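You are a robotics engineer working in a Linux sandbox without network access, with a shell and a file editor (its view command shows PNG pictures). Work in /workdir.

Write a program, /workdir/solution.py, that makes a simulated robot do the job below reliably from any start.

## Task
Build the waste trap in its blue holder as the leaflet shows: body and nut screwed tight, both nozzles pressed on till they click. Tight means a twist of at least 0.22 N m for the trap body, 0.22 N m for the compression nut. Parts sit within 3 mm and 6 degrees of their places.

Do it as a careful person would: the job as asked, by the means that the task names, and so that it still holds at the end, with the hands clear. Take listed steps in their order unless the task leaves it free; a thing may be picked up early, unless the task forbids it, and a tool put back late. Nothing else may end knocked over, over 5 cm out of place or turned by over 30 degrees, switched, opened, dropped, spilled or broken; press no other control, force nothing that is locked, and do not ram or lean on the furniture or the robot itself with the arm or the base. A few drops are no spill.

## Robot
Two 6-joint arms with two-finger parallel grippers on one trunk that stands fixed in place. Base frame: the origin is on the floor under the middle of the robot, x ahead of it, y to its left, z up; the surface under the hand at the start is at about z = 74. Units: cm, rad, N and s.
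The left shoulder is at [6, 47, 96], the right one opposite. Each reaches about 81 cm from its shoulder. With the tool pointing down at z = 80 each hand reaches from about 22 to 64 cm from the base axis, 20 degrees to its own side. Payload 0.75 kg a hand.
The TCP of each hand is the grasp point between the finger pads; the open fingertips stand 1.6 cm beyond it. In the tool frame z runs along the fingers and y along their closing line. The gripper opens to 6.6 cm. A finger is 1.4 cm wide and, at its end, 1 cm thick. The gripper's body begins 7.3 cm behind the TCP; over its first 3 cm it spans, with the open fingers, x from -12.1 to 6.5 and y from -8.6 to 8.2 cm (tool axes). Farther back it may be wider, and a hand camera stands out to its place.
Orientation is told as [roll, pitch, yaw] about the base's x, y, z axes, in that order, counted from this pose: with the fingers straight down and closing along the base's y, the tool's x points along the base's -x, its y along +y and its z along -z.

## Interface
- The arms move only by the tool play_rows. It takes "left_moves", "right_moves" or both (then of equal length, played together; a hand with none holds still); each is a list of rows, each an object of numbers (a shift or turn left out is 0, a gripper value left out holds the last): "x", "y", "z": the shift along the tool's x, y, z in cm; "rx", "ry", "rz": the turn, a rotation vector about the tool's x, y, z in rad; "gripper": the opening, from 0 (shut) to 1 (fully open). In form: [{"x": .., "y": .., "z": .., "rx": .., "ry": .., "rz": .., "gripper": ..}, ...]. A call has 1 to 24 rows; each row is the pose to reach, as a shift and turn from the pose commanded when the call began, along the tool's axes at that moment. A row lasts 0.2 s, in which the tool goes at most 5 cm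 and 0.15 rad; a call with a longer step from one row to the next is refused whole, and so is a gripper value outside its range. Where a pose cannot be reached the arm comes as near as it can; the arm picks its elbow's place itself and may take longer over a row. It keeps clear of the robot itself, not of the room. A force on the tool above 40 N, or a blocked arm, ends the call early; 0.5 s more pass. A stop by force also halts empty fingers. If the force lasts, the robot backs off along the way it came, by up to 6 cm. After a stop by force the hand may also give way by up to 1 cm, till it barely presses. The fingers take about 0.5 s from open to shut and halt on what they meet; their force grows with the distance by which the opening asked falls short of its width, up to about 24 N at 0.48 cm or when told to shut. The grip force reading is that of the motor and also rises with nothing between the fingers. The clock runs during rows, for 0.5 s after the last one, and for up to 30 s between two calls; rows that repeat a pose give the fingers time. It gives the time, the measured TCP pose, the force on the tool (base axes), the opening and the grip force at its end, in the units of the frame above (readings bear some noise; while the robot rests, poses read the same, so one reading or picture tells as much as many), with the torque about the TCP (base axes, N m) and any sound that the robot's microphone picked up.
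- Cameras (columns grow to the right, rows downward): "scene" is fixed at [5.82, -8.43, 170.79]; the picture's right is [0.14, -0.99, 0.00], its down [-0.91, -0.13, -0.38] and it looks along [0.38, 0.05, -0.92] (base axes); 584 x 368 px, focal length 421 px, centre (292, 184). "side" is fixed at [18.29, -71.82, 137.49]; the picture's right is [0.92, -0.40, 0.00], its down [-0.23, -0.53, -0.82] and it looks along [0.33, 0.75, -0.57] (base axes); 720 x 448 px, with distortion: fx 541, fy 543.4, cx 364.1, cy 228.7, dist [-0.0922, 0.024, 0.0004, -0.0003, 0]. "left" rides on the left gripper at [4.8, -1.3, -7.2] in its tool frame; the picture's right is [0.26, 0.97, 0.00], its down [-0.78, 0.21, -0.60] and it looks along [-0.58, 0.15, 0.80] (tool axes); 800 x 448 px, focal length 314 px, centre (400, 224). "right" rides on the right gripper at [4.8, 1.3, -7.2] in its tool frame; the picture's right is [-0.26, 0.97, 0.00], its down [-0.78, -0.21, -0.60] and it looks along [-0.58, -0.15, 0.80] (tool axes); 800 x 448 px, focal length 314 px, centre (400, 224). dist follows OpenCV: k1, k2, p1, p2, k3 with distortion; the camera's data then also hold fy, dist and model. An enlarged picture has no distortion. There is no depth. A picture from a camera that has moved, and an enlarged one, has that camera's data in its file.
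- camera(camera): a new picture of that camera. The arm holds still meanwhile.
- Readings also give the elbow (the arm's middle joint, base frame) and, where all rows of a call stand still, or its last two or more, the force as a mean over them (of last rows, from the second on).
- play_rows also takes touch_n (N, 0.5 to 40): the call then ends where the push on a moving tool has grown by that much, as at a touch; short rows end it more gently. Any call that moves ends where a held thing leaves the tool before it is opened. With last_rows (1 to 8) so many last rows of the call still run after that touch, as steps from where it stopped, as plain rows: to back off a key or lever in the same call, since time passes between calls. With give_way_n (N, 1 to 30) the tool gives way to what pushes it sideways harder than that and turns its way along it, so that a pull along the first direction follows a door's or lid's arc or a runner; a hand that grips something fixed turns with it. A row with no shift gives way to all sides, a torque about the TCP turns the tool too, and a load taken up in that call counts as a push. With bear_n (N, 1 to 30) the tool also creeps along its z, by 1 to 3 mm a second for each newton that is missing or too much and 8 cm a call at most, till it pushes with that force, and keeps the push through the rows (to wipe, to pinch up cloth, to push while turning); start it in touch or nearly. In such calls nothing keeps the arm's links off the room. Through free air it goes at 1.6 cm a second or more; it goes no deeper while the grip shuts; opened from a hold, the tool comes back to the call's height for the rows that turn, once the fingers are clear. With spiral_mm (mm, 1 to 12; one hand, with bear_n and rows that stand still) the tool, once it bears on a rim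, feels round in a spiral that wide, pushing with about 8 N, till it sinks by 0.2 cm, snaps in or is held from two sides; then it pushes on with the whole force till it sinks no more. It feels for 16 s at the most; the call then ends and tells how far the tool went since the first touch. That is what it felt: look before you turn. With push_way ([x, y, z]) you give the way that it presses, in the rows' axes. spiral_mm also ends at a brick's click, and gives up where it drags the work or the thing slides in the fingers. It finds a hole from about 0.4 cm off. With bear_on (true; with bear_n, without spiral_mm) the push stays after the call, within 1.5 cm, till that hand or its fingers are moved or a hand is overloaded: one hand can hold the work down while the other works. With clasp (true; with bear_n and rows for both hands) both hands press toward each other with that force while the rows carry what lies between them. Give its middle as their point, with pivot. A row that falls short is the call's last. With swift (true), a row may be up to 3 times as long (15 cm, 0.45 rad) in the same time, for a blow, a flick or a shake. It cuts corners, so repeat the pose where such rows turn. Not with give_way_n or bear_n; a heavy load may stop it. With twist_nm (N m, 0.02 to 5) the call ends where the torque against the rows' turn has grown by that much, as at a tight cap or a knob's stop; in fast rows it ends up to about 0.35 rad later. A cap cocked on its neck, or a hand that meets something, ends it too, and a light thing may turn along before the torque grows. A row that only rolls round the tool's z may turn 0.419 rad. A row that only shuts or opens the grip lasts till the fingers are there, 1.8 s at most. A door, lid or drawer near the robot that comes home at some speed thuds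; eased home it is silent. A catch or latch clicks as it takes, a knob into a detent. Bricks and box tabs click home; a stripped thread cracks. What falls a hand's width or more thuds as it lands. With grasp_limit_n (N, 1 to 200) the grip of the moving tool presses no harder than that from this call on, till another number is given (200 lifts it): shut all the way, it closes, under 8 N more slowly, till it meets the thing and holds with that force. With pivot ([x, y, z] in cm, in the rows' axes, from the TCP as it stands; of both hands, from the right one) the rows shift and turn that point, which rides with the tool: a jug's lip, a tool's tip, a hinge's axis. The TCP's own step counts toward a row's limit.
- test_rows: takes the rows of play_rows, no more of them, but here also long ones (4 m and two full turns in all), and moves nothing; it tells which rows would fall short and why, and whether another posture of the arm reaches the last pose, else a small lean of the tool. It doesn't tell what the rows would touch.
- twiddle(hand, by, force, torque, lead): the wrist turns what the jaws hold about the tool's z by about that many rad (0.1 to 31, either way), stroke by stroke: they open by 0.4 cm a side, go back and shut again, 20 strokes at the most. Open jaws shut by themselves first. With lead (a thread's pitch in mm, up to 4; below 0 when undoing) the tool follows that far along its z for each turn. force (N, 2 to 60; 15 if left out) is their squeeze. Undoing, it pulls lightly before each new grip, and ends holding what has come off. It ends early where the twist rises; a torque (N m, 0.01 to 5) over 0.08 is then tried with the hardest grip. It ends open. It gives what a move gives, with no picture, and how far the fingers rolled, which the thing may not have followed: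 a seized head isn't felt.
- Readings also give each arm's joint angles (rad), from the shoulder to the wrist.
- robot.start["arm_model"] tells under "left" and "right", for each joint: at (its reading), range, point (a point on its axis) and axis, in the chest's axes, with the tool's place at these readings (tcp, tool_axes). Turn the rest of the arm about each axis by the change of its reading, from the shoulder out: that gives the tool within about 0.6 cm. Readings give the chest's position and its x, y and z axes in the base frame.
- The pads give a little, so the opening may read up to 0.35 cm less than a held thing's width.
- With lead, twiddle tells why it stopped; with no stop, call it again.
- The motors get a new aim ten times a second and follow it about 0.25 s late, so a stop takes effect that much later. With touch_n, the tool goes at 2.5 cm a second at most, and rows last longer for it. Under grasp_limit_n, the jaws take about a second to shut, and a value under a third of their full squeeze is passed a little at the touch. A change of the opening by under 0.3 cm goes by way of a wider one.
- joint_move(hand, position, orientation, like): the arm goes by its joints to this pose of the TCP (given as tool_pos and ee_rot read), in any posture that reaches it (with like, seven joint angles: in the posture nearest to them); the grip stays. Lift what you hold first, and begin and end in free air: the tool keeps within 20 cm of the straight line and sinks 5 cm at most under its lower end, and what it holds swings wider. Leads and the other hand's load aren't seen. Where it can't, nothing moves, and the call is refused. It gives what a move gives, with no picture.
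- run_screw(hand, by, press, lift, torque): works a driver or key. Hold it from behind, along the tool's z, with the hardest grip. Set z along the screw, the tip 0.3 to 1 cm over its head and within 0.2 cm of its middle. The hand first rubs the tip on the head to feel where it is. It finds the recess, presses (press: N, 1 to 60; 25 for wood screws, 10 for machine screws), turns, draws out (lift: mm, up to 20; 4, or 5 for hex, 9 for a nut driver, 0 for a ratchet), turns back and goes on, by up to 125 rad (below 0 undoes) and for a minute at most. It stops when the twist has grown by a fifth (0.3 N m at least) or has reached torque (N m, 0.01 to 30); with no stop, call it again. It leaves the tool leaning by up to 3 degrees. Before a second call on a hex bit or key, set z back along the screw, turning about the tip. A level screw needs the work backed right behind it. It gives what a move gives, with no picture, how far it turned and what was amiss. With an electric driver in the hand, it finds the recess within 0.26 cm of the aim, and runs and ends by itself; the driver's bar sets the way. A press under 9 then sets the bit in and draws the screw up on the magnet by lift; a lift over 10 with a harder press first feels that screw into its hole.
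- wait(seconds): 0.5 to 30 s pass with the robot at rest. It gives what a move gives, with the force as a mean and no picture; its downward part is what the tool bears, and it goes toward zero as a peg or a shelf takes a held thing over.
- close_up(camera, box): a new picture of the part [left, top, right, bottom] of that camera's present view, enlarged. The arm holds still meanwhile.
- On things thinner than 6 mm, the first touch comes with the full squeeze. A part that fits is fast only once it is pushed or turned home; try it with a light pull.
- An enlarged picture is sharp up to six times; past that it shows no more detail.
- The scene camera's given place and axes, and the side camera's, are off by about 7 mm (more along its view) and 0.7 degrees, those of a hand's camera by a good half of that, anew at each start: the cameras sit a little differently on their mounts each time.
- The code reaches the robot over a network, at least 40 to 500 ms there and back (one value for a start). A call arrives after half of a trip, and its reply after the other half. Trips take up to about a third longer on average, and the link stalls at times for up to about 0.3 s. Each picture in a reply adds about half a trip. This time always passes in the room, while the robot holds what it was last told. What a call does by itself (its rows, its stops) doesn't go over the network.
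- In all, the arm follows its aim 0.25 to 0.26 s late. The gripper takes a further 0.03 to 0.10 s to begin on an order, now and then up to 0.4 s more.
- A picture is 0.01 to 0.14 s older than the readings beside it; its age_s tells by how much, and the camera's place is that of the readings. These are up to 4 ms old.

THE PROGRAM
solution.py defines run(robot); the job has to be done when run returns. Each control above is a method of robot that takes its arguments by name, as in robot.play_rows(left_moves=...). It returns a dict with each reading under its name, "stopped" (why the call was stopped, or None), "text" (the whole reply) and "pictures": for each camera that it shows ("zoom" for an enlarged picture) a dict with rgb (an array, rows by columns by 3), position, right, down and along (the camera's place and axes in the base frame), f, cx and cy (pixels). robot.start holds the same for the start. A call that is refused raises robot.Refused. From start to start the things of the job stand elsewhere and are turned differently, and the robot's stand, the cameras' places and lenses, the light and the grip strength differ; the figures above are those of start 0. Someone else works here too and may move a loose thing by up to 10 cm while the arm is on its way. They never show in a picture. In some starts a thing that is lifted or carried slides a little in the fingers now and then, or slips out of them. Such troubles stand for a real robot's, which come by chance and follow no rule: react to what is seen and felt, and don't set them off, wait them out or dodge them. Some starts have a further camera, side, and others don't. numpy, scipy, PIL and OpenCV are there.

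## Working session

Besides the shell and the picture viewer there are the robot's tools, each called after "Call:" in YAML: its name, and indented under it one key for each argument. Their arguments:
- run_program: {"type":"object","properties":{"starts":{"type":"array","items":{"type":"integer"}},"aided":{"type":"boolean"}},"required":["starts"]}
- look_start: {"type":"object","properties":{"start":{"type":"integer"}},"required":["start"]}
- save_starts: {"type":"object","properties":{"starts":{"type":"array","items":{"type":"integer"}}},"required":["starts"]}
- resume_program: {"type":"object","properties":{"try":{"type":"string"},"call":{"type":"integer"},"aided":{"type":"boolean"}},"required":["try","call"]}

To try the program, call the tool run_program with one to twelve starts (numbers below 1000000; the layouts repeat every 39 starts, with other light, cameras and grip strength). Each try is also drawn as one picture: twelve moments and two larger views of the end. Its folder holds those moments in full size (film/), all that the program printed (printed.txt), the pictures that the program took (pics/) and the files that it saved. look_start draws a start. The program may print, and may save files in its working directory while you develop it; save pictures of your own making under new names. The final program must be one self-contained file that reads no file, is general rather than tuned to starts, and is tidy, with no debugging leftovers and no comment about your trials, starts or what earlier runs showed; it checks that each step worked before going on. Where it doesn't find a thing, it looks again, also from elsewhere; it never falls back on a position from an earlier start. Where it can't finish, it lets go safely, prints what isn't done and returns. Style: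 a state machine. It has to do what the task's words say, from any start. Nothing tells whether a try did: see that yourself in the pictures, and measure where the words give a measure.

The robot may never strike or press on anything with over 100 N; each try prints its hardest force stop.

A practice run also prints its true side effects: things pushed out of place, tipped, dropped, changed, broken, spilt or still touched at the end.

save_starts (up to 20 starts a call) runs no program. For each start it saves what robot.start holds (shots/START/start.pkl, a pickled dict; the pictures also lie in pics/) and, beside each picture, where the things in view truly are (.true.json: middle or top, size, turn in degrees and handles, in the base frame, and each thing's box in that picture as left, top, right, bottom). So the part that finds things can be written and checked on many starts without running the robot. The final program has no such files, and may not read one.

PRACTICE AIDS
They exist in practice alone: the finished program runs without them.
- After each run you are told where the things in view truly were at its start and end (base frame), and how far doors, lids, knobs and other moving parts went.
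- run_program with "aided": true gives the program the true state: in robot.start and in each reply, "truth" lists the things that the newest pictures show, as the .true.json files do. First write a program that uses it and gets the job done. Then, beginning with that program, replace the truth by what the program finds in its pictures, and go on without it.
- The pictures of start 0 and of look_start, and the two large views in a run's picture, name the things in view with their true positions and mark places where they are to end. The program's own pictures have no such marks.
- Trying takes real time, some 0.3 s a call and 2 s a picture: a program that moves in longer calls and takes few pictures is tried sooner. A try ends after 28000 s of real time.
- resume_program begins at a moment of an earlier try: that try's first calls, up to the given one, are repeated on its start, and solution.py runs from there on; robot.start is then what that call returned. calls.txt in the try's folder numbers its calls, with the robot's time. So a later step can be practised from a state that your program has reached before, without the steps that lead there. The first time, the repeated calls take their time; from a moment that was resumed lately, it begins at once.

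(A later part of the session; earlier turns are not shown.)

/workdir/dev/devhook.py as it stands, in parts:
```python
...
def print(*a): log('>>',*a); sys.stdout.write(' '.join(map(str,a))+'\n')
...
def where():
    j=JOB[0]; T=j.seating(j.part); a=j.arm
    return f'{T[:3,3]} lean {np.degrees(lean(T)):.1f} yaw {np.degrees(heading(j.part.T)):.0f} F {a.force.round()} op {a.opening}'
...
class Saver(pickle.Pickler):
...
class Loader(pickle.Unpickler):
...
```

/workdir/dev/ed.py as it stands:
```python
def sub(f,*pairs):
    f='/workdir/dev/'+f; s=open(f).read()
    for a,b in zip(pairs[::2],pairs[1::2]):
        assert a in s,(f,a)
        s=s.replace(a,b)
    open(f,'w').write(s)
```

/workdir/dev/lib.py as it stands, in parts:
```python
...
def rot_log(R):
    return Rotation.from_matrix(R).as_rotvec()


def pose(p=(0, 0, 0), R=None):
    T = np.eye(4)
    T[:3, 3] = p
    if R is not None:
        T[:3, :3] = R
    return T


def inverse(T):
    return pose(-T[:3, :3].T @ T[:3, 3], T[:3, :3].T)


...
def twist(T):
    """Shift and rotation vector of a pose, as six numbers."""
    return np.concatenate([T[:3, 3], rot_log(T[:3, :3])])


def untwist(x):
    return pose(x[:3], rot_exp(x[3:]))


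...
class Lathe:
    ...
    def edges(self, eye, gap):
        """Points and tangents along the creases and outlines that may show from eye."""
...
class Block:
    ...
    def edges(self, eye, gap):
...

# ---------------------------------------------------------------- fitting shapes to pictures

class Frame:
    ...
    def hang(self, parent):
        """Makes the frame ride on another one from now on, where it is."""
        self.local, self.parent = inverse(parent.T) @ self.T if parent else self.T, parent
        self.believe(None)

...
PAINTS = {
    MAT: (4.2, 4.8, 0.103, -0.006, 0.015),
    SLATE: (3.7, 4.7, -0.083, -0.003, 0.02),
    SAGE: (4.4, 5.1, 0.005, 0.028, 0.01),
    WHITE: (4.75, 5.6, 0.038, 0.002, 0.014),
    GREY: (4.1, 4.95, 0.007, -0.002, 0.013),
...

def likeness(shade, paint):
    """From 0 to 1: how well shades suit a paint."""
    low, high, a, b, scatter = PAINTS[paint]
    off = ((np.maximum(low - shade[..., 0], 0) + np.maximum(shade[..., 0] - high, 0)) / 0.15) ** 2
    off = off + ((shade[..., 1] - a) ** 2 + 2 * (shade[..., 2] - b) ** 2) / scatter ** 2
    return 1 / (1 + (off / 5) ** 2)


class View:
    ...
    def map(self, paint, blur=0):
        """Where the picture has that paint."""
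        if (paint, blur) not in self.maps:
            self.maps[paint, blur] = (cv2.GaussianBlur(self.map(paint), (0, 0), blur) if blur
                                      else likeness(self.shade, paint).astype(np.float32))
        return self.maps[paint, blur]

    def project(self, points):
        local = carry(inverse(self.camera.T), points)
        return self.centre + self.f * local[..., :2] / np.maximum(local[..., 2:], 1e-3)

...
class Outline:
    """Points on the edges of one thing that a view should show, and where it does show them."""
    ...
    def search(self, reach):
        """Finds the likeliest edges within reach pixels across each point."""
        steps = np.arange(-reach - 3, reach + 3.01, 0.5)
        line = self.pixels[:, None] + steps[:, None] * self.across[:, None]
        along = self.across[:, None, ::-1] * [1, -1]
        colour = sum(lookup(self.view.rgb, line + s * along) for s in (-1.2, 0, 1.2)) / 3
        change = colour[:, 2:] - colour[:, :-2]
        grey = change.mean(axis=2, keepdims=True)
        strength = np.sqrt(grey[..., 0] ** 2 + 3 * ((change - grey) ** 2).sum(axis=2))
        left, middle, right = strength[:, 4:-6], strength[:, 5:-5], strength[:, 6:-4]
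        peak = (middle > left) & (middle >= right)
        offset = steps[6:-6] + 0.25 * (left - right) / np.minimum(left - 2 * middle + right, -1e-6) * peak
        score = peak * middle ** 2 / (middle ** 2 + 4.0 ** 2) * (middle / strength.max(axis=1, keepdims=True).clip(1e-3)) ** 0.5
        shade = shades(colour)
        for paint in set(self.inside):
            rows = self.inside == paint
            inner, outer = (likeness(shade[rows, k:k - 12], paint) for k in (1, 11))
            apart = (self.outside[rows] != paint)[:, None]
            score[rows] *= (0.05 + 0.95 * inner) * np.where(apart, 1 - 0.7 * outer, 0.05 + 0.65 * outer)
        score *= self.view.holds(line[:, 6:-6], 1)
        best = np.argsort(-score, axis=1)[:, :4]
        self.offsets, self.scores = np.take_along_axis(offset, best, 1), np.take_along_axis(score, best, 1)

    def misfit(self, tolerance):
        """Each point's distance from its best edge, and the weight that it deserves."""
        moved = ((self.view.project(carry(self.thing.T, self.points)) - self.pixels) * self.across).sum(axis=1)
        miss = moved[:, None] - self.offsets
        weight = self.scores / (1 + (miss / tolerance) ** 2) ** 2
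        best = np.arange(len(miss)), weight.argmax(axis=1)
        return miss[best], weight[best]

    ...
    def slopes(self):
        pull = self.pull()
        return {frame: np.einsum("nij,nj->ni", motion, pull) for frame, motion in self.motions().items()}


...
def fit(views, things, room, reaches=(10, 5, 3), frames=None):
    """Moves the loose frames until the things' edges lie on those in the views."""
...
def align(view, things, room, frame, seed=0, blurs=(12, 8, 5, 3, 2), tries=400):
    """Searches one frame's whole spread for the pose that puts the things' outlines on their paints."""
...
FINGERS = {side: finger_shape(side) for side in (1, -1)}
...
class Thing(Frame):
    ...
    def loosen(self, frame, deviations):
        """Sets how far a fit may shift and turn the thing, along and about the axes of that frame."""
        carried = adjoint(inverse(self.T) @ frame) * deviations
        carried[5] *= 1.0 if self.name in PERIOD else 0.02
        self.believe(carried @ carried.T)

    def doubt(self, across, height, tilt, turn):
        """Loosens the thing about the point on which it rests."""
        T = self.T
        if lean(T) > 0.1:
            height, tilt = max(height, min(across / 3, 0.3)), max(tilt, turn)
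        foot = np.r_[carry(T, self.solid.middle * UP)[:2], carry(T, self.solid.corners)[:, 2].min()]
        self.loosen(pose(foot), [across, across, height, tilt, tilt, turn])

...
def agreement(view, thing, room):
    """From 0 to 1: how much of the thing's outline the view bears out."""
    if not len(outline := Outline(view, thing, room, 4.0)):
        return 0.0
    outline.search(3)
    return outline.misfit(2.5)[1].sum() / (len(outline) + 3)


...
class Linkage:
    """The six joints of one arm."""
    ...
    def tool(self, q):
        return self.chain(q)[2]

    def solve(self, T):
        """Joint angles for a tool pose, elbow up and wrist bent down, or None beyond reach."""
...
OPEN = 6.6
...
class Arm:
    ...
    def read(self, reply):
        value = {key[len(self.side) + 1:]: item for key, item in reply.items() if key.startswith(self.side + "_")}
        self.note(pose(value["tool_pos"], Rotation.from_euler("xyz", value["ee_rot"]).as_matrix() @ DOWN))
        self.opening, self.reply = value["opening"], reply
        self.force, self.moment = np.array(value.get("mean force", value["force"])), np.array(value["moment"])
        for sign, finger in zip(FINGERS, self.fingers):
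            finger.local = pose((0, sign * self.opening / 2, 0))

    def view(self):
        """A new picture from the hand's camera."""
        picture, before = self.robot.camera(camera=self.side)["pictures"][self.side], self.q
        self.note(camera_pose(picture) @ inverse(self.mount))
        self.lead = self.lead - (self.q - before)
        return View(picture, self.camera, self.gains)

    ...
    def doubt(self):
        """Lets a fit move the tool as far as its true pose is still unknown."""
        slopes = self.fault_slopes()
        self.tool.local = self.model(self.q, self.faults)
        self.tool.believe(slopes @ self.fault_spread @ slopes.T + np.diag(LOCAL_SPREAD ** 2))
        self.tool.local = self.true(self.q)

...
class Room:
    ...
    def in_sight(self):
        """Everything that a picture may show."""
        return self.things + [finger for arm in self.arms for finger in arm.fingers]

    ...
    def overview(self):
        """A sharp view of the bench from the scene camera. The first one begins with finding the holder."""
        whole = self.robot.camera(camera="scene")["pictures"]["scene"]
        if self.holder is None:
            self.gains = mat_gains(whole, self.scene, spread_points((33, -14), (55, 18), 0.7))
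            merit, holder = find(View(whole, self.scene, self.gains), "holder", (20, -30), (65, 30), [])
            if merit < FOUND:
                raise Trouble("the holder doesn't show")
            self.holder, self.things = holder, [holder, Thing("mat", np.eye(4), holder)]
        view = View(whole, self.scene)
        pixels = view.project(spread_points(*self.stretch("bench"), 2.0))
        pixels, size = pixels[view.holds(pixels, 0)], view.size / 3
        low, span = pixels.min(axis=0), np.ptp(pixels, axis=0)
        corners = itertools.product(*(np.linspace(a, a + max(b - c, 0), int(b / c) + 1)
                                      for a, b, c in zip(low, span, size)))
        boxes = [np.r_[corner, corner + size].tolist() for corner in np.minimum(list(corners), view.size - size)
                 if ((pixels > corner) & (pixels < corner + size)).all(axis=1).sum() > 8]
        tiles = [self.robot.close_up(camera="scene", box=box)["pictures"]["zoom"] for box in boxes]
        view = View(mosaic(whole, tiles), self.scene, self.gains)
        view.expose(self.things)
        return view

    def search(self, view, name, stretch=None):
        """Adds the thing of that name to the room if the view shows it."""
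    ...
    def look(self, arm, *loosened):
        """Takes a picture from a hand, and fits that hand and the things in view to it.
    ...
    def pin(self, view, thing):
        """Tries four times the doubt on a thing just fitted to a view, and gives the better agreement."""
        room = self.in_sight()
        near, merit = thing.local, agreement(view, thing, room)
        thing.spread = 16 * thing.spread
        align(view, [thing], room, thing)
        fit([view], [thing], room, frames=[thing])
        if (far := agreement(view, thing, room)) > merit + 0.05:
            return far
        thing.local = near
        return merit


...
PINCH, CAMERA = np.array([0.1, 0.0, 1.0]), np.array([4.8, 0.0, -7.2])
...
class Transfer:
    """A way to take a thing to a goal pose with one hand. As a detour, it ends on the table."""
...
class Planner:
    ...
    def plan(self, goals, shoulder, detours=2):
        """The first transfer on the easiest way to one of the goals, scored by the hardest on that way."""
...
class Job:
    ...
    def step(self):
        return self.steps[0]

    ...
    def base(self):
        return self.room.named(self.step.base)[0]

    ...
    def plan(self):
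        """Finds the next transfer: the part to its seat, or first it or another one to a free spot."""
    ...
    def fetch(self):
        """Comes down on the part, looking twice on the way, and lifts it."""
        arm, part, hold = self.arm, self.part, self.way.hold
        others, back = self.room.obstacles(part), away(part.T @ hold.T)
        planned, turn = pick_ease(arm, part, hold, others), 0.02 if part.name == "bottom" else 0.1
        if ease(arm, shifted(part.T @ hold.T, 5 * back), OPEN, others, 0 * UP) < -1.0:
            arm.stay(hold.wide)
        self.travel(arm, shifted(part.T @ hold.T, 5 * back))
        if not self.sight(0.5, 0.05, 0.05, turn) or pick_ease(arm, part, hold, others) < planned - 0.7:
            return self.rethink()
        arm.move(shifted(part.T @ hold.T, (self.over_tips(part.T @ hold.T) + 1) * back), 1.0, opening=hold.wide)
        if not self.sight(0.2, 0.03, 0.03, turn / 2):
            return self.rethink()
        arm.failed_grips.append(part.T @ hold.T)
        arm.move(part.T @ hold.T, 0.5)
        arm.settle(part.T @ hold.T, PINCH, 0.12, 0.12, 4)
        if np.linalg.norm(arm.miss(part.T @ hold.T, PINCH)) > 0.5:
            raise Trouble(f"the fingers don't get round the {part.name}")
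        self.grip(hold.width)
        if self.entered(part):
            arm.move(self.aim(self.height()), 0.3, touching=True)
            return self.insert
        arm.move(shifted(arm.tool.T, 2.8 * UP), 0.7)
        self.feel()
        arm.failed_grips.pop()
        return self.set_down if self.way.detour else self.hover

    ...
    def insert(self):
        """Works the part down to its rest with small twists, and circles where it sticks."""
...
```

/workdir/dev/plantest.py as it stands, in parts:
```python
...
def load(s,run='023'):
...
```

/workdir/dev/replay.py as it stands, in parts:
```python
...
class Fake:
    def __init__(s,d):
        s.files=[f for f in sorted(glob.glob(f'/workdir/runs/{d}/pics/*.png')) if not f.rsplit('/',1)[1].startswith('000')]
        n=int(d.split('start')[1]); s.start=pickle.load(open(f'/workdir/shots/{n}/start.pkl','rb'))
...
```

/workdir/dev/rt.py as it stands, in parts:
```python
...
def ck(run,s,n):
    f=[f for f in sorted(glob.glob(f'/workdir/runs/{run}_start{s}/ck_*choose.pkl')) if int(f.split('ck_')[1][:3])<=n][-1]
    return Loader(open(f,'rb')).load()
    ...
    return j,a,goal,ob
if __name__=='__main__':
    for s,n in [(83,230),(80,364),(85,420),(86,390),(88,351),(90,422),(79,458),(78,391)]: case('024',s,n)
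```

```bash
cd /workdir; cat > /tmp/a1.py <<'E'
import sys,pickle; sys.path.insert(0,'/workdir/dev')
from lib import *
np.set_printoptions(precision=2,suppress=True,linewidth=200)
for s in (88,85,80,79):
    D=pickle.load(open(f'/workdir/runs/025_start{s}/data.pkl','rb')); st=pickle.load(open(f'/workdir/shots/{s%39}/start.pkl','rb'))
    for side in ('left','right'):
        L=Linkage(st['arm_model'][side],np.array(st['chest position']))
        S=[d for d in D if d['kind']=='stroke' and d['side']==side]
        if s in (88,85):
          for n in range(1,6):
            R=[d for d in S if d['n']==n]
            print(s,side[0],R[0]['q'],'dz',np.array([d['after'][2]-d['before'][2] for d in R]),'lat',np.array([np.linalg.norm(R[0]['before'][:2])]+[np.linalg.norm(d['after'][:2]) for d in R]))
        C=[d for d in D if d['kind']=='cmd' and d['side']==side]
        lead=[];tau=[];dq=[]
        for d in C:
            T=L.tool(d['q']); J=np.column_stack([np.r_[(L.tool(d['q']+e)[:3,3]-T[:3,3])/100,rot_log(L.tool(d['q']+e)[:3,:3]@T[:3,:3].T)]/1e-5 for e in 1e-5*np.eye(6)])
            lead.append(d['c'][-1]-d['q']); tau.append(-J.T@np.r_[d['F'],d['M']]); dq.append(d['q']-d['q0'] if len(d['c'])==3 else 0*d['q'])
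        lead,tau,dq=map(np.array,(lead,tau,dq))
        print('   K',np.array([np.polyfit(lead[:,j],tau[:,j],1) for j in range(6)]).T.ravel(),'r',np.array([np.corrcoef(lead[:,j],tau[:,j])[0,1] for j in range(6)]))
        print('   lead+',np.array([1e3*np.median(lead[dq[:,j]>.002,j]) for j in range(6)]).round(1),'lead-',np.array([1e3*np.median(lead[dq[:,j]<-.002,j]) for j in range(6)]).round(1),'sd',np.array([1e3*np.std(np.abs(lead[np.abs(dq[:,j])>.002,j])) for j in range(6)]).round(1))
E
python3 /tmp/a1.py 2>/dev/null
```

```text
88 l [ 0.64  0.39  1.34  0.04  1.32 -0.37] dz [-0.62 -0.6  -0.54 -0.66 -0.58 -0.7 ] lat [0.08 0.04 0.07 0.07 0.05 0.03 0.06]
88 l [ 0.86  0.31  1.42  0.01  1.31 -0.17] dz [-0.54 -0.72 -0.52 -0.53 -0.55 -0.5 ] lat [0.16 0.02 0.07 0.02 0.01 0.01 0.07]
88 l [ 0.82  0.26  1.46 -0.08  1.37  1.  ] dz [-0.49 -0.45 -0.5  -0.49 -0.43 -0.43] lat [0.04 0.04 0.06 0.04 0.06 0.02 0.03]
88 l [ 0.7   0.53  1.09  0.05  1.43 -0.49] dz [-0.35 -0.4  -0.18 -0.3  -0.53 -0.28] lat [0.1  0.04 0.04 0.05 0.03 0.12 0.04]
88 l [ 0.82  0.46  1.17  0.05  1.43 -0.48] dz [-0.68 -0.52 -0.5  -0.38 -0.43 -0.44] lat [0.01 0.1  0.13 0.02 0.03 0.04 0.01]
   K [ 10.28  67.78 178.21   2.   -80.93   1.24   0.03   0.36   0.24  -0.     0.2   -0.01] r [ 0.18  0.56  0.62  0.07 -0.34  0.25]
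   lead+ [-1.  12.5  7.5  1.2  nan  0.5] lead- [  nan -14.2   nan  -2.9  -3.3  -1.8] sd [0.  1.3 4.5 1.2 3.4 1. ]
88 r [ 0.7   0.49  1.12  0.03  1.45 -0.29] dz [-0.51 -0.65 -0.65 -0.62 -0.56 -0.58] lat [0.09 0.09 0.1  0.07 0.02 0.1  0.06]
88 r [ 0.84  0.23  1.68 -0.4   0.6   0.61] dz [-0.54 -0.55 -0.54 -0.59 -0.63 -0.48] lat [0.15 0.03 0.05 0.03 0.03 0.08 0.06]
88 r [ 0.88  0.35  1.5  -0.51  0.73  0.81] dz [-0.48 -0.54 -0.61 -0.51 -0.5  -0.61] lat [0.04 0.04 0.06 0.04 0.05 0.05 0.07]
88 r [ 1.13  0.66  0.97 -0.56  1.05  0.96] dz [-0.55 -0.15 -0.63 -0.53 -0.52 -0.53] lat [0.07 0.07 0.04 0.05 0.06 0.04 0.1 ]
88 r [ 0.93  0.32  1.46 -0.02  1.01  0.06] dz [-0.49 -0.42 -0.37 -0.46 -0.38 -0.6 ] lat [0.21 0.12 0.05 0.06 0.08 0.1  0.07]
   K [ 11.34  95.31 131.34   3.3   -9.74   1.34  -0.05   0.46   0.47   0.06   0.42  -0.03] r [ 0.14  0.67  0.56  0.1  -0.06  0.13]
   lead+ [-0.  11.9  8.4 -0.4  nan  3. ] lead- [  nan -15.1   nan  -2.6  -5.5  -2.6] sd [0.  1.9 3.8 2.6 4.1 2.9]
85 l [ 0.61  0.34  1.48  0.31  1.14 -1.06] dz [-0.74 -0.45 -1.03 -0.69 -0.77 -0.64] lat [0.1  0.06 0.06 0.1  0.02 0.04 0.12]
85 l [ 0.93  0.78  0.62  0.03  1.64 -0.29] dz [-0.68 -0.68 -0.33 -0.33 -0.21 -0.35] lat [0.13 0.11 0.04 0.02 0.03 0.07 0.04]
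85 l [ 0.71  0.41  1.31 -0.07  1.35  0.85] dz [-0.55 -0.39 -0.31 -0.62 -0.44 -0.36] lat [0.05 0.06 0.03 0.13 0.12 0.07 0.1 ]
85 l [ 0.75  0.38  1.32 -0.28  1.23  0.94] dz [-0.62 -0.54 -0.56 -0.7  -0.6  -0.51] lat [0.04 0.11 0.11 0.19 0.12 0.1  0.05]
85 l [ 0.6   0.27  1.64  0.73  0.93 -1.34] dz [-0.55 -0.38 -0.33 -0.48 -0.58 -0.44] lat [0.04 0.12 0.02 0.03 0.05 0.1  0.08]
   K [ -12.06   30.17  123.47   -5.79 -108.44   -2.07   -0.      0.81    0.73   -0.02    0.46    0.03] r [-0.1   0.3   0.61 -0.15 -0.42 -0.27]
   lead+ [ nan 11.7  7.1  5.9  nan  0.5] lead- [  nan -16.    nan  -2.1  -3.3  -2.7] sd [nan 3.5 7.  3.1 4.7 1.7]
85 r [ 0.96  0.75  0.76  0.08  1.6  -1.  ] dz [-0.98 -0.83 -1.02 -0.52 -0.67 -0.54] lat [0.21 0.05 0.09 0.14 0.05 0.1  0.07]
85 r [ 0.73  0.54  1.24  0.64  0.96 -1.13] dz [-0.5  -0.41 -0.44 -0.4  -0.52 -0.28] lat [0.08 0.07 0.1  0.14 0.09 0.08 0.05]
85 r [ 0.73  0.41  1.28 -0.07  1.38  0.65] dz [-0.55 -0.53 -0.47 -0.46 -0.32 -0.33] lat [0.12 0.08 0.05 0.07 0.11 0.13 0.17]
85 r [ 0.83  0.49  1.22  0.33  1.28 -1.18] dz [-0.44 -0.5  -0.35 -0.49 -0.36 -0.44] lat [0.03 0.1  0.03 0.07 0.07 0.07 0.05]
85 r [ 0.9   0.45  1.24 -0.3   1.24  0.99] dz [-0.47 -0.7  -0.51 -0.81 -0.6  -0.52] lat [0.12 0.1  0.08 0.16 0.05 0.21 0.12]
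   K [  8.43  36.75  98.82  18.33 -79.79   0.19   0.11   0.94   1.05  -0.07   0.64   0.01] r [ 0.08  0.35  0.37  0.44 -0.27  0.04]
   lead+ [ 0.3 11.6  8.7  1.3  nan -0.4] lead- [ -0.5 -20.6   nan   0.4  -4.7   0.9] sd [0.8 5.1 4.9 1.8 3.7 2.2]
   K [  5.2   50.05 152.39  -0.34 -24.67   0.6    0.06   0.74   0.05  -0.03   0.47   0.02] r [ 0.07  0.4   0.55 -0.02 -0.1   0.09]
   lead+ [-1.6 10.9 10.8  4.   nan -3.9] lead- [ 1.3  nan  0.7 -0.6 -7.3  1.9] sd [0.2 2.7 4.6 5.6 4.4 5.1]
   K [ 24.75   0.96  45.26  -3.04 -37.08  -0.46  -0.01   1.07   2.2   -0.03   1.72   0.  ] r [ 0.2   0.01  0.23 -0.12 -0.13 -0.06]
   lead+ [-3.5 12.9 10.1  3.5  nan -2.1] lead- [ -1.8 -20.1   nan   0.2  -4.   -3.6] sd [0.8 3.6 7.6 2.8 4.2 3.7]
   K [  12.88   27.75  104.2   -11.43 -119.68    1.64   -0.01    0.93    1.3    -0.06    0.93   -0.02] r [ 0.12  0.36  0.52 -0.31 -0.5   0.21]
   lead+ [ 0.5 14.6  6.2 -4.   nan  2.5] lead- [  nan -16.6   nan  -6.9  -2.   -1. ] sd [0.  2.7 6.2 2.2 4.  1.6]
   K [ 12.57  19.96 173.21  -8.37 -50.66   0.84  -0.1    0.77   0.59   0.02   1.14   0.  ] r [ 0.13  0.14  0.46 -0.24 -0.11  0.14]
   lead+ [-1.  10.9  9.2  0.5  nan  1.7] lead- [ -3.9 -14.8   nan  -1.3  -3.2  -4.5] sd [1.4 2.5 4.7 1.8 2.9 1.6]
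```

```bash
cd /workdir/dev; cat > nt.py <<'E'
# nozzle perception test on the pictures of run 024
import re
exec(open('/workdir/dev/rt.py').read().split("if __name__")[0])
def pics(run,s):
    d=f'/workdir/runs/{run}_start{s}'; ns=[int(l.split()[0]) for l in open(d+'/calls.txt') if l.split()[-1] in('camera','close_up')]
    fs=[f for f in sorted(glob.glob(d+'/pics/*.png'),key=lambda f:int(f.rsplit('/',1)[1].split('_')[0])) if not f.rsplit('/',1)[1].startswith('000')]
    assert len(ns)==len(fs),(len(ns),len(fs)); return dict(zip(ns,fs))
def picture(g):
    p=json.load(open(g[:-3]+'json')); p['rgb']=cv2.imread(g)[:,:,::-1].copy(); return p
class Cam:
    def __init__(s,f): s.f=f
    def camera(s,camera): return {'pictures':{camera:picture(s.f)}}
def overlay(view,room,t,size=400):
    im=np.clip(255*(view.rgb[:,:,::-1]/255)**.7,0,255).astype(np.uint8); c=view.project(t.middle); k=size/240
    A=np.array([[k,0,size/2-k*c[0]],[0,k,size/2-k*c[1]]]); im=cv2.warpAffine(im,A,(size,size),flags=cv2.INTER_CUBIC)
    for u in room:
        o=Outline(view,u,room,4.)
        if not len(o): continue
        o.search(3); w=o.misfit(2.5)[1]
        for p,v in zip(o.pixels,w): cv2.circle(im,tuple((A@np.r_[p,1]).round().astype(int).tolist()),1,(0,255,0) if v>.3 else (0,0,255),-1)
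    return im
def episodes(run,s,name):
    """(choose n, [(state, look n, opening)])"""
    out=[];st=None;op=6.6
    for l in open(f'/workdir/runs/{run}_start{s}/log.txt'):
        if m:=re.match(r'([a-z_]+) \[(\d+)\] t=\S+ (\w*)',l):
            st=m[1]
            if st=='choose': cur=[]; op=None; out+=[(int(m[2]),cur)]*(m[3]==name and os.path.exists(f'/workdir/runs/{run}_start{s}/ck_{int(m[2]):03d}_choose.pkl'))
        elif m:=re.match(r'  \. grip (\S+)',l): op=float(m[1])
        elif m:=re.match(r'  \. look (\d+)',l): cur.append((st,int(m[1]),op))
    return out
def setop(a,o):
    a.opening=o
    for sign,f in zip(FINGERS,a.fingers): f.local=pose((0,sign*o/2,0))
def play(run,s,name,ims):
    P=pics(run,s)
    for n,looks in episodes(run,s,name):
        if not looks: continue
        f=f'/tmp/plan_{run}_{s}_{n}.pkl'
        j=ck(run,s,n)
        if os.path.exists(f): i,k,hold,goal,det=Loader(open(f,'rb')).load(); j.way=Transfer(0,j.room.things[i],j.arms[k],hold,goal,det); j.part,j.arm=j.way.thing,j.way.arm
        else:
            j.plan(); Saver(open(f,'wb')).dump((j.room.things.index(j.part),j.arms.index(j.arm),j.way.hold,j.way.goal,j.way.detour))
        a,p,room=j.arm,j.part,j.room; txt=''
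        for st,k,op in looks:
            if not P[k].endswith(a.side+'.png') or st in('search','set_down'): break
            a.robot=Cam(P[k])
            if op is None: setop(a,OPEN if k==looks[0][1] else j.way.hold.wide); p.doubt(*((.5,.05,.05,.1) if k==looks[0][1] else (.2,.03,.03,.05))); loos=[p]
            elif st=='check':
                setop(a,OPEN); a.held=None; p.hang(j.base); p.local=pose((j.step.aside,0,j.step.seat)); p.doubt(.1,.3,.02,.1); j.base.doubt(.03,.01,.004,.06); loos=[p,j.base]
            else:
                if not a.held: p.hang(a.tool); p.local=inverse(j.way.hold.T); a.held=p; setop(a,op)
                p.loosen(a.tool.T@pose(PINCH),[.15,.05,.15,.01,.04,.04]); loos=[p]
                if st=='hover': j.base.doubt(.03,.01,.004,.04); loos+=[j.base]
            L0=p.local; v=room.look(a,*loos); m0=agreement(v,p,room.in_sight()); m=room.pin(v,p); d=twist(inverse(L0)@p.local)
            txt+=f' {st[0]}{k}:{m0:.2f}'+(f'>{m:.2f}' if m!=m0 else '')+(f'({np.linalg.norm(d[:3]):.2f},{np.degrees(np.linalg.norm(d[3:5])):.0f}d)' if np.linalg.norm(d[:3])>.12 or np.linalg.norm(d[3:5])>.035 else '')
            ims[s,k]=overlay(v,room.in_sight(),p)
        print(s,f'{np.degrees(j.way.hold.pitch):.0f}',txt,flush=True)
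if __name__=='__main__':
    ims={}
    for s in map(int,sys.argv[2:]): play('024',s,sys.argv[1],ims)
    pickle.dump(ims,open('/tmp/ims.pkl','wb'))
E
cat > sh.py <<'E'
import pickle,sys,cv2,numpy as np
ims=pickle.load(open('/tmp/ims.pkl','rb')); L=[ims[tuple(map(int,a.split(':')))] for a in sys.argv[1:]]
L+=[0*L[0]]*(-len(L)%4); cv2.imwrite('/tmp/m.png',np.vstack([np.hstack(L[i:i+4]) for i in range(0,len(L),4)]))
E
time python3 nt.py nozzle 79 80 81 85 86 87 88 90 93 101
```

```text
79 20  f365:0.46 f367:0.46 f371:0.32 h374:0.35 h376:0.36 i391:0.31 c401:0.06>0.36(0.78,4d)
79 6  f420:0.53 f422:0.54 f426:0.41 h429:0.42 h431:0.38 c444:0.44
80 6  f407:0.51 f409:0.51 f414:0.39 h418:0.25>0.34(0.70,21d) h420:0.36 i429:0.38 c439:0.28>0.39(1.24,3d)
80 6  f487:0.00
81 6  f353:0.53 f355:0.51 f361:0.36(0.15,0d) h365:0.40 h367:0.38 c381:0.44
81 6  f384:0.52 f386:0.53 f390:0.42 h394:0.43 h396:0.42 c408:0.48
85 6  f413:0.42(0.14,0d) f415:0.41 f421:0.32
85 40  f462:0.39 f464:0.36 f468:0.26(0.14,0d) h472:0.36 h474:0.36 i494:0.34 c504:0.07>0.20(0.97,6d)
86 20  f483:0.49 f485:0.47 f493:0.31 h497:0.35 h499:0.35 c513:0.19>0.43(0.35,2d)
86 6  f516:0.47 f518:0.46 f522:0.34 h525:0.36 h527:0.35 c542:0.30>0.45(0.27,2d)
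87 6  f382:0.36(0.12,0d) f384:0.37 f389:0.29(0.14,1d) h393:0.40(0.17,2d) h395:0.37 c409:0.46(0.15,1d)
87 29  f413:0.38 f415:0.37 f421:0.27 h425:0.35 h427:0.33 c444:0.35
88 40  f454:0.45 f456:0.45 f461:0.33 h464:0.34 h466:0.33 i581:0.16>0.29(0.30,0d) c591:0.10
88 -123  f716:0.46(0.13,1d) f718:0.45
90 20  f382:0.46 f384:0.43 f390:0.33(0.26,1d) h394:0.33 h396:0.36 c410:0.44
90 40  f413:0.40 f415:0.41 f423:0.33>0.44(0.04,7d)
93 20  f384:0.46(0.13,0d) f386:0.42 f390:0.34 h393:0.32 h395:0.35 i412:0.31 c421:0.25>0.39(0.19,5d)
93 6  f425:0.48 f427:0.48 f433:0.33 h437:0.37 h439:0.36 c455:0.29>0.43(0.25,2d)
101 -11  f437:0.53 f439:0.49 f444:0.38 h448:0.46 h450:0.45 c460:0.52(0.13,1d)
101 20  f464:0.44(0.29,1d) f466:0.42 f470:0.35 h473:0.35 h475:0.37 c491:0.21>0.48(0.46,2d)
real	4m18.615s
user	4m13.139s
sys	0m1.216s
```

```bash
cd /workdir/dev; cat ed.py; python3 - <<'E'
from ed import sub
sub('p2_fit.py','''def likeness(shade, paint):
    """From 0 to 1: how well shades suit a paint."""
    low, high, a, b, scatter = PAINTS[paint]
    off = ((np.maximum(low - shade[..., 0], 0)''','''def likeness(shade, paint, shadow=0.0):
    """From 0 to 1: how well shades suit a paint, which may lie in so deep a shadow."""
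    low, high, a, b, scatter = PAINTS[paint]
    off = ((np.maximum(low - shadow - shade[..., 0], 0)''',
'''            inner, outer = (likeness(shade[rows, k:k - 12], paint) for k in (1, 11))
            apart = (self.outside[rows] != paint)[:, None]
            score[rows] *= (0.05 + 0.95 * inner) * np.where(apart, 1 - 0.7 * outer, 0.05 + 0.65 * outer)''',
'''            inner, outer, hollow = (likeness(shade[rows, k:k - 12], paint, shadow)
                                    for k, shadow in ((1, 0.8 * (paint == GREY)), (11, 0.0), (11, 1.5)))
            apart = (self.outside[rows] != paint)[:, None]
            score[rows] *= (0.05 + 0.95 * inner) * np.where(apart, 1 - 0.7 * outer, 0.05 + 0.65 * hollow)''')
E
cat p[0-9a-z]_*.py > lib.py; time python3 nt.py nozzle 79 80 85 86 93; python3 sh.py 80:409 80:414 80:418 80:439 79:376 79:401 85:474 86:513 86:527 86:542 93:421 93:386
```

```text
def sub(f,*pairs):
    f='/workdir/dev/'+f; s=open(f).read()
    for a,b in zip(pairs[::2],pairs[1::2]):
        assert a in s,(f,a)
        s=s.replace(a,b)
    open(f,'w').write(s)
79 20  f365:0.51 f367:0.51 f371:0.42 h374:0.49 h376:0.50 i391:0.45 c401:0.07>0.39(0.67,6d)
79 6  f420:0.55 f422:0.57 f426:0.50 h429:0.53 h431:0.48 c444:0.45
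80 6  f407:0.56 f409:0.57 f414:0.52(0.12,0d) h418:0.30 h420:0.36(0.15,1d) i429:0.49(0.21,1d) c439:0.26>0.40(1.08,3d)
80 6  f487:0.00
85 6  f413:0.43(0.14,0d) f415:0.43 f421:0.42(0.16,0d)
85 40  f462:0.44 f464:0.40 f468:0.28(0.14,0d) h472:0.42 h474:0.42 i494:0.42 c504:0.09>0.20(0.97,6d)
86 20  f483:0.52 f485:0.52 f493:0.42 h497:0.47 h499:0.47 c513:0.20>0.48(0.36,2d)
86 6  f516:0.49 f518:0.49 f522:0.43 h525:0.47 h527:0.46 c542:0.35>0.48(0.26,2d)
93 20  f384:0.49(0.13,0d) f386:0.46 f390:0.41 h393:0.43 h395:0.45 i412:0.41 c421:0.18>0.42(0.26,5d)
93 6  f425:0.51 f427:0.51 f433:0.43 h437:0.46 h439:0.46 c455:0.29>0.44(0.25,2d)
real	1m5.696s
user	1m5.160s
sys	0m0.579s
```

View /tmp/m.png

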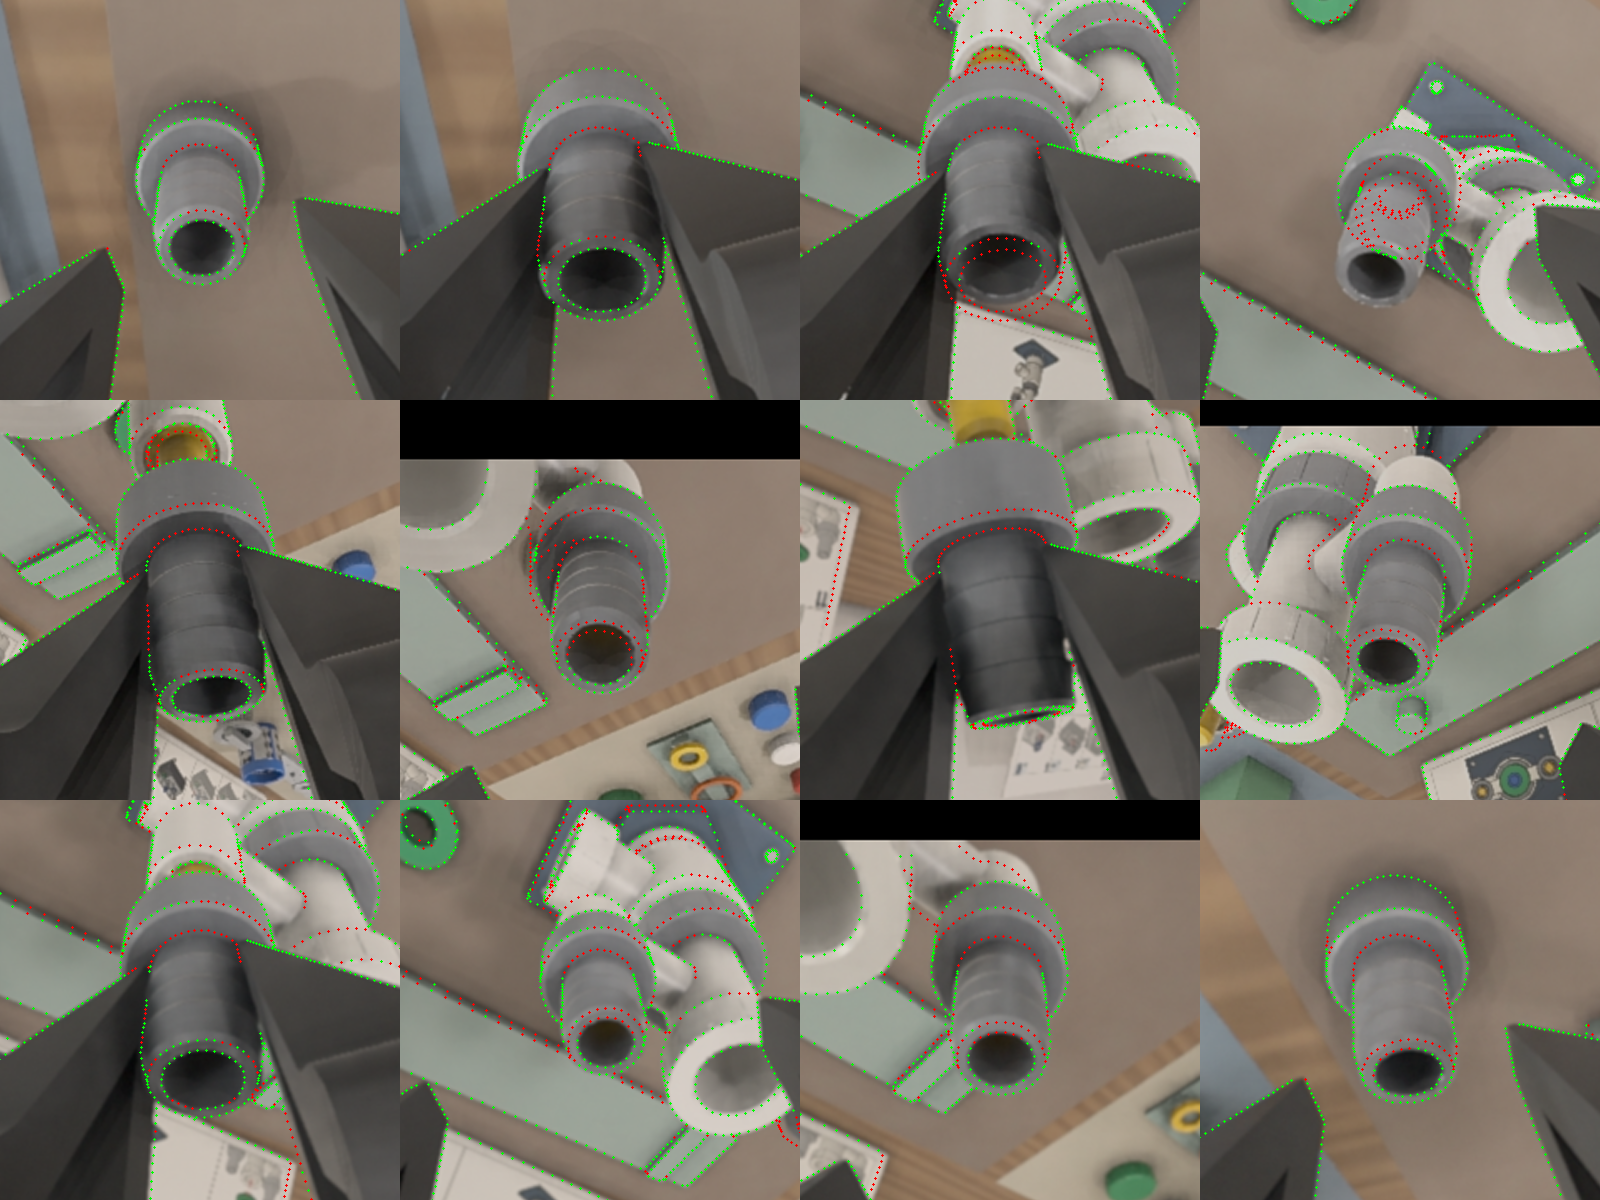

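```bash
cd /workdir/dev; cat >> p2_fit.py <<'E'
def guesses(view, things, room, frame, count=3, reach=24, tries=3000):
    """A few different poses within one frame's spread that bring the things' outlines onto edges."""
    steps = np.random.default_rng(0).multivariate_normal(np.zeros(6), frame.spread, tries, method="eigh")
    score, moves = np.zeros(tries), [np.zeros((tries, 1))]
    for outline in (o for thing in things if len(o := Outline(view, thing, room))):
        outline.search(reach)
        moves.append(steps @ outline.slopes()[frame].T)
        miss = moves[-1][..., None] - outline.offsets
        score += (outline.scores / (1 + (miss / 3) ** 2) ** 2).max(axis=2).sum(axis=1)
    moves, found = np.hstack(moves), []
    for _ in range(count):
        found.append(frame.local @ untwist(steps[best := score.argmax()]))
        score[np.sqrt(np.mean((moves - moves[best]) ** 2, axis=1)) < 3] = -1
    return found


E
python3 - <<'E'
from ed import sub
sub('p8_room.py','''        near, merit = thing.local, agreement(view, thing, room)
        thing.spread = 16 * thing.spread
        align(view, [thing], room, thing)
        fit([view], [thing], room, frames=[thing])
        if (far := agreement(view, thing, room)) > merit + 0.05:
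            return far
        thing.local = near
        return merit
''','''        near = agreement(view, thing, room), 0.05, thing.local
        thing.spread = 16 * thing.spread
        starts, results = guesses(view, [thing], room, thing), [near]
        align(view, [thing], room, thing)
        for thing.local in [thing.local] + starts:
            fit([view], [thing], room, (6, 4, 3), [thing])
            drift = thing.drift()
            results.append((agreement(view, thing, room), -0.003 * drift @ np.linalg.solve(thing.spread, drift), thing.local))
        merit, _, thing.local = max(results, key=lambda result: result[0] + result[1])
        if DBG: print([(round(r[0],2),round(r[1],2)) for r in results])
        return merit
''')
E
cat p[0-9a-z]_*.py > lib.py; sed -i 's/^import re$/import re; DBG=0/' nt.py; time python3 nt.py nozzle 79 80 85 86 93; python3 sh.py 80:418 80:420 80:439 79:401 85:504 86:513 86:542 93:421
```

```text
79 20  f365:0.51 f367:0.51 f371:0.42 h374:0.49 h376:0.50 i391:0.45 c401:0.07>0.40(0.66,7d)
79 6  f420:0.55 f422:0.57 f426:0.50 h429:0.53 h431:0.48 c444:0.45
80 6  f407:0.56 f409:0.57 f414:0.52(0.12,0d) h418:0.30>0.51(0.46,0d) h420:0.50 i429:0.49 c439:0.28>0.40(1.10,3d)
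80 6  f487:0.00
85 6  f413:0.43(0.14,0d) f415:0.43 f421:0.42(0.16,0d)
85 40  f462:0.44 f464:0.40 f468:0.28>0.34(0.02,8d) h472:0.44 h474:0.43 i494:0.41>0.47(0.16,1d) c504:0.10>0.21(0.96,8d)
86 20  f483:0.52 f485:0.52 f493:0.42 h497:0.47 h499:0.47 c513:0.20>0.48(0.36,2d)
86 6  f516:0.49 f518:0.49 f522:0.43 h525:0.47 h527:0.46 c542:0.35>0.48(0.25,2d)
93 20  f384:0.49(0.13,0d) f386:0.46 f390:0.41 h393:0.43 h395:0.45 i412:0.41 c421:0.18>0.42(0.25,5d)
93 6  f425:0.51 f427:0.51 f433:0.43 h437:0.46 h439:0.46 c455:0.29>0.44(0.25,2d)
real	1m25.973s
user	1m30.661s
sys	0m1.086s
```

View /tmp/m.png

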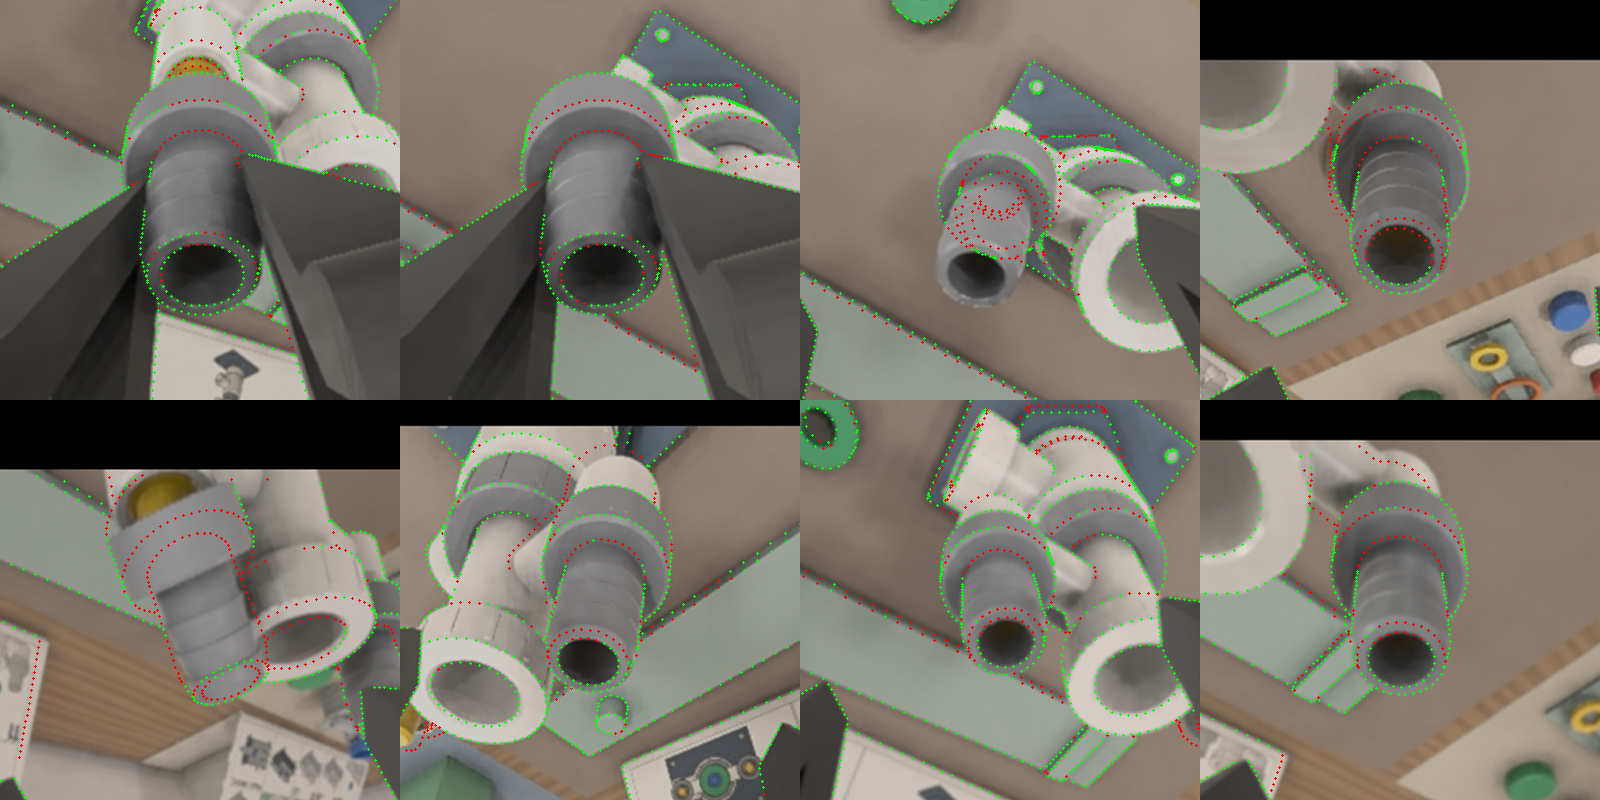

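```bash
cd /workdir/dev; mkdir -p /tmp/st; python3 - <<'E'
from ed import sub
sub('nt.py',"            ims[s,k]=overlay(v,room.in_sight(),p)\n","""            ims[s,k]=overlay(v,room.in_sight(),p)
            a.robot=None; a.reply=None; Saver(open(f'/tmp/st/{p.name}_{s}_{k}_{st[0]}{int(op is not None)}.pkl','wb')).dump((j,P[k],np.degrees(j.way.hold.pitch),m))
""","for s in map(int,sys.argv[2:]): play('024',s,sys.argv[1],ims)\n    pickle.dump(ims,open('/tmp/ims.pkl','wb'))","for name in sys.argv[1].split(','):\n        print(name)\n        for s in map(int,sys.argv[2:]): play('024',s,name,ims)\n    pickle.dump(ims,open(os.environ.get('IMS','/tmp/ims.pkl'),'wb'))")
E
(OMP_NUM_THREADS=1 OPENBLAS_NUM_THREADS=1 python3 nt.py nozzle,valve 79 80 81 85 86 87 88 90 93 101 > /tmp/o1.txt 2>&1 &
IMS=/tmp/ims2.pkl OMP_NUM_THREADS=1 OPENBLAS_NUM_THREADS=1 python3 nt.py bottom,catcher,seal,body,cone,nut,pipe,washer 79 85 87 88 90 > /tmp/o2.txt 2>&1; wait); cat /tmp/o1.txt /tmp/o2.txt
```

```text
Still running in the background as job /tmp/bash_jobs.1000/ca5bf4b87073 (pid 6651).
```

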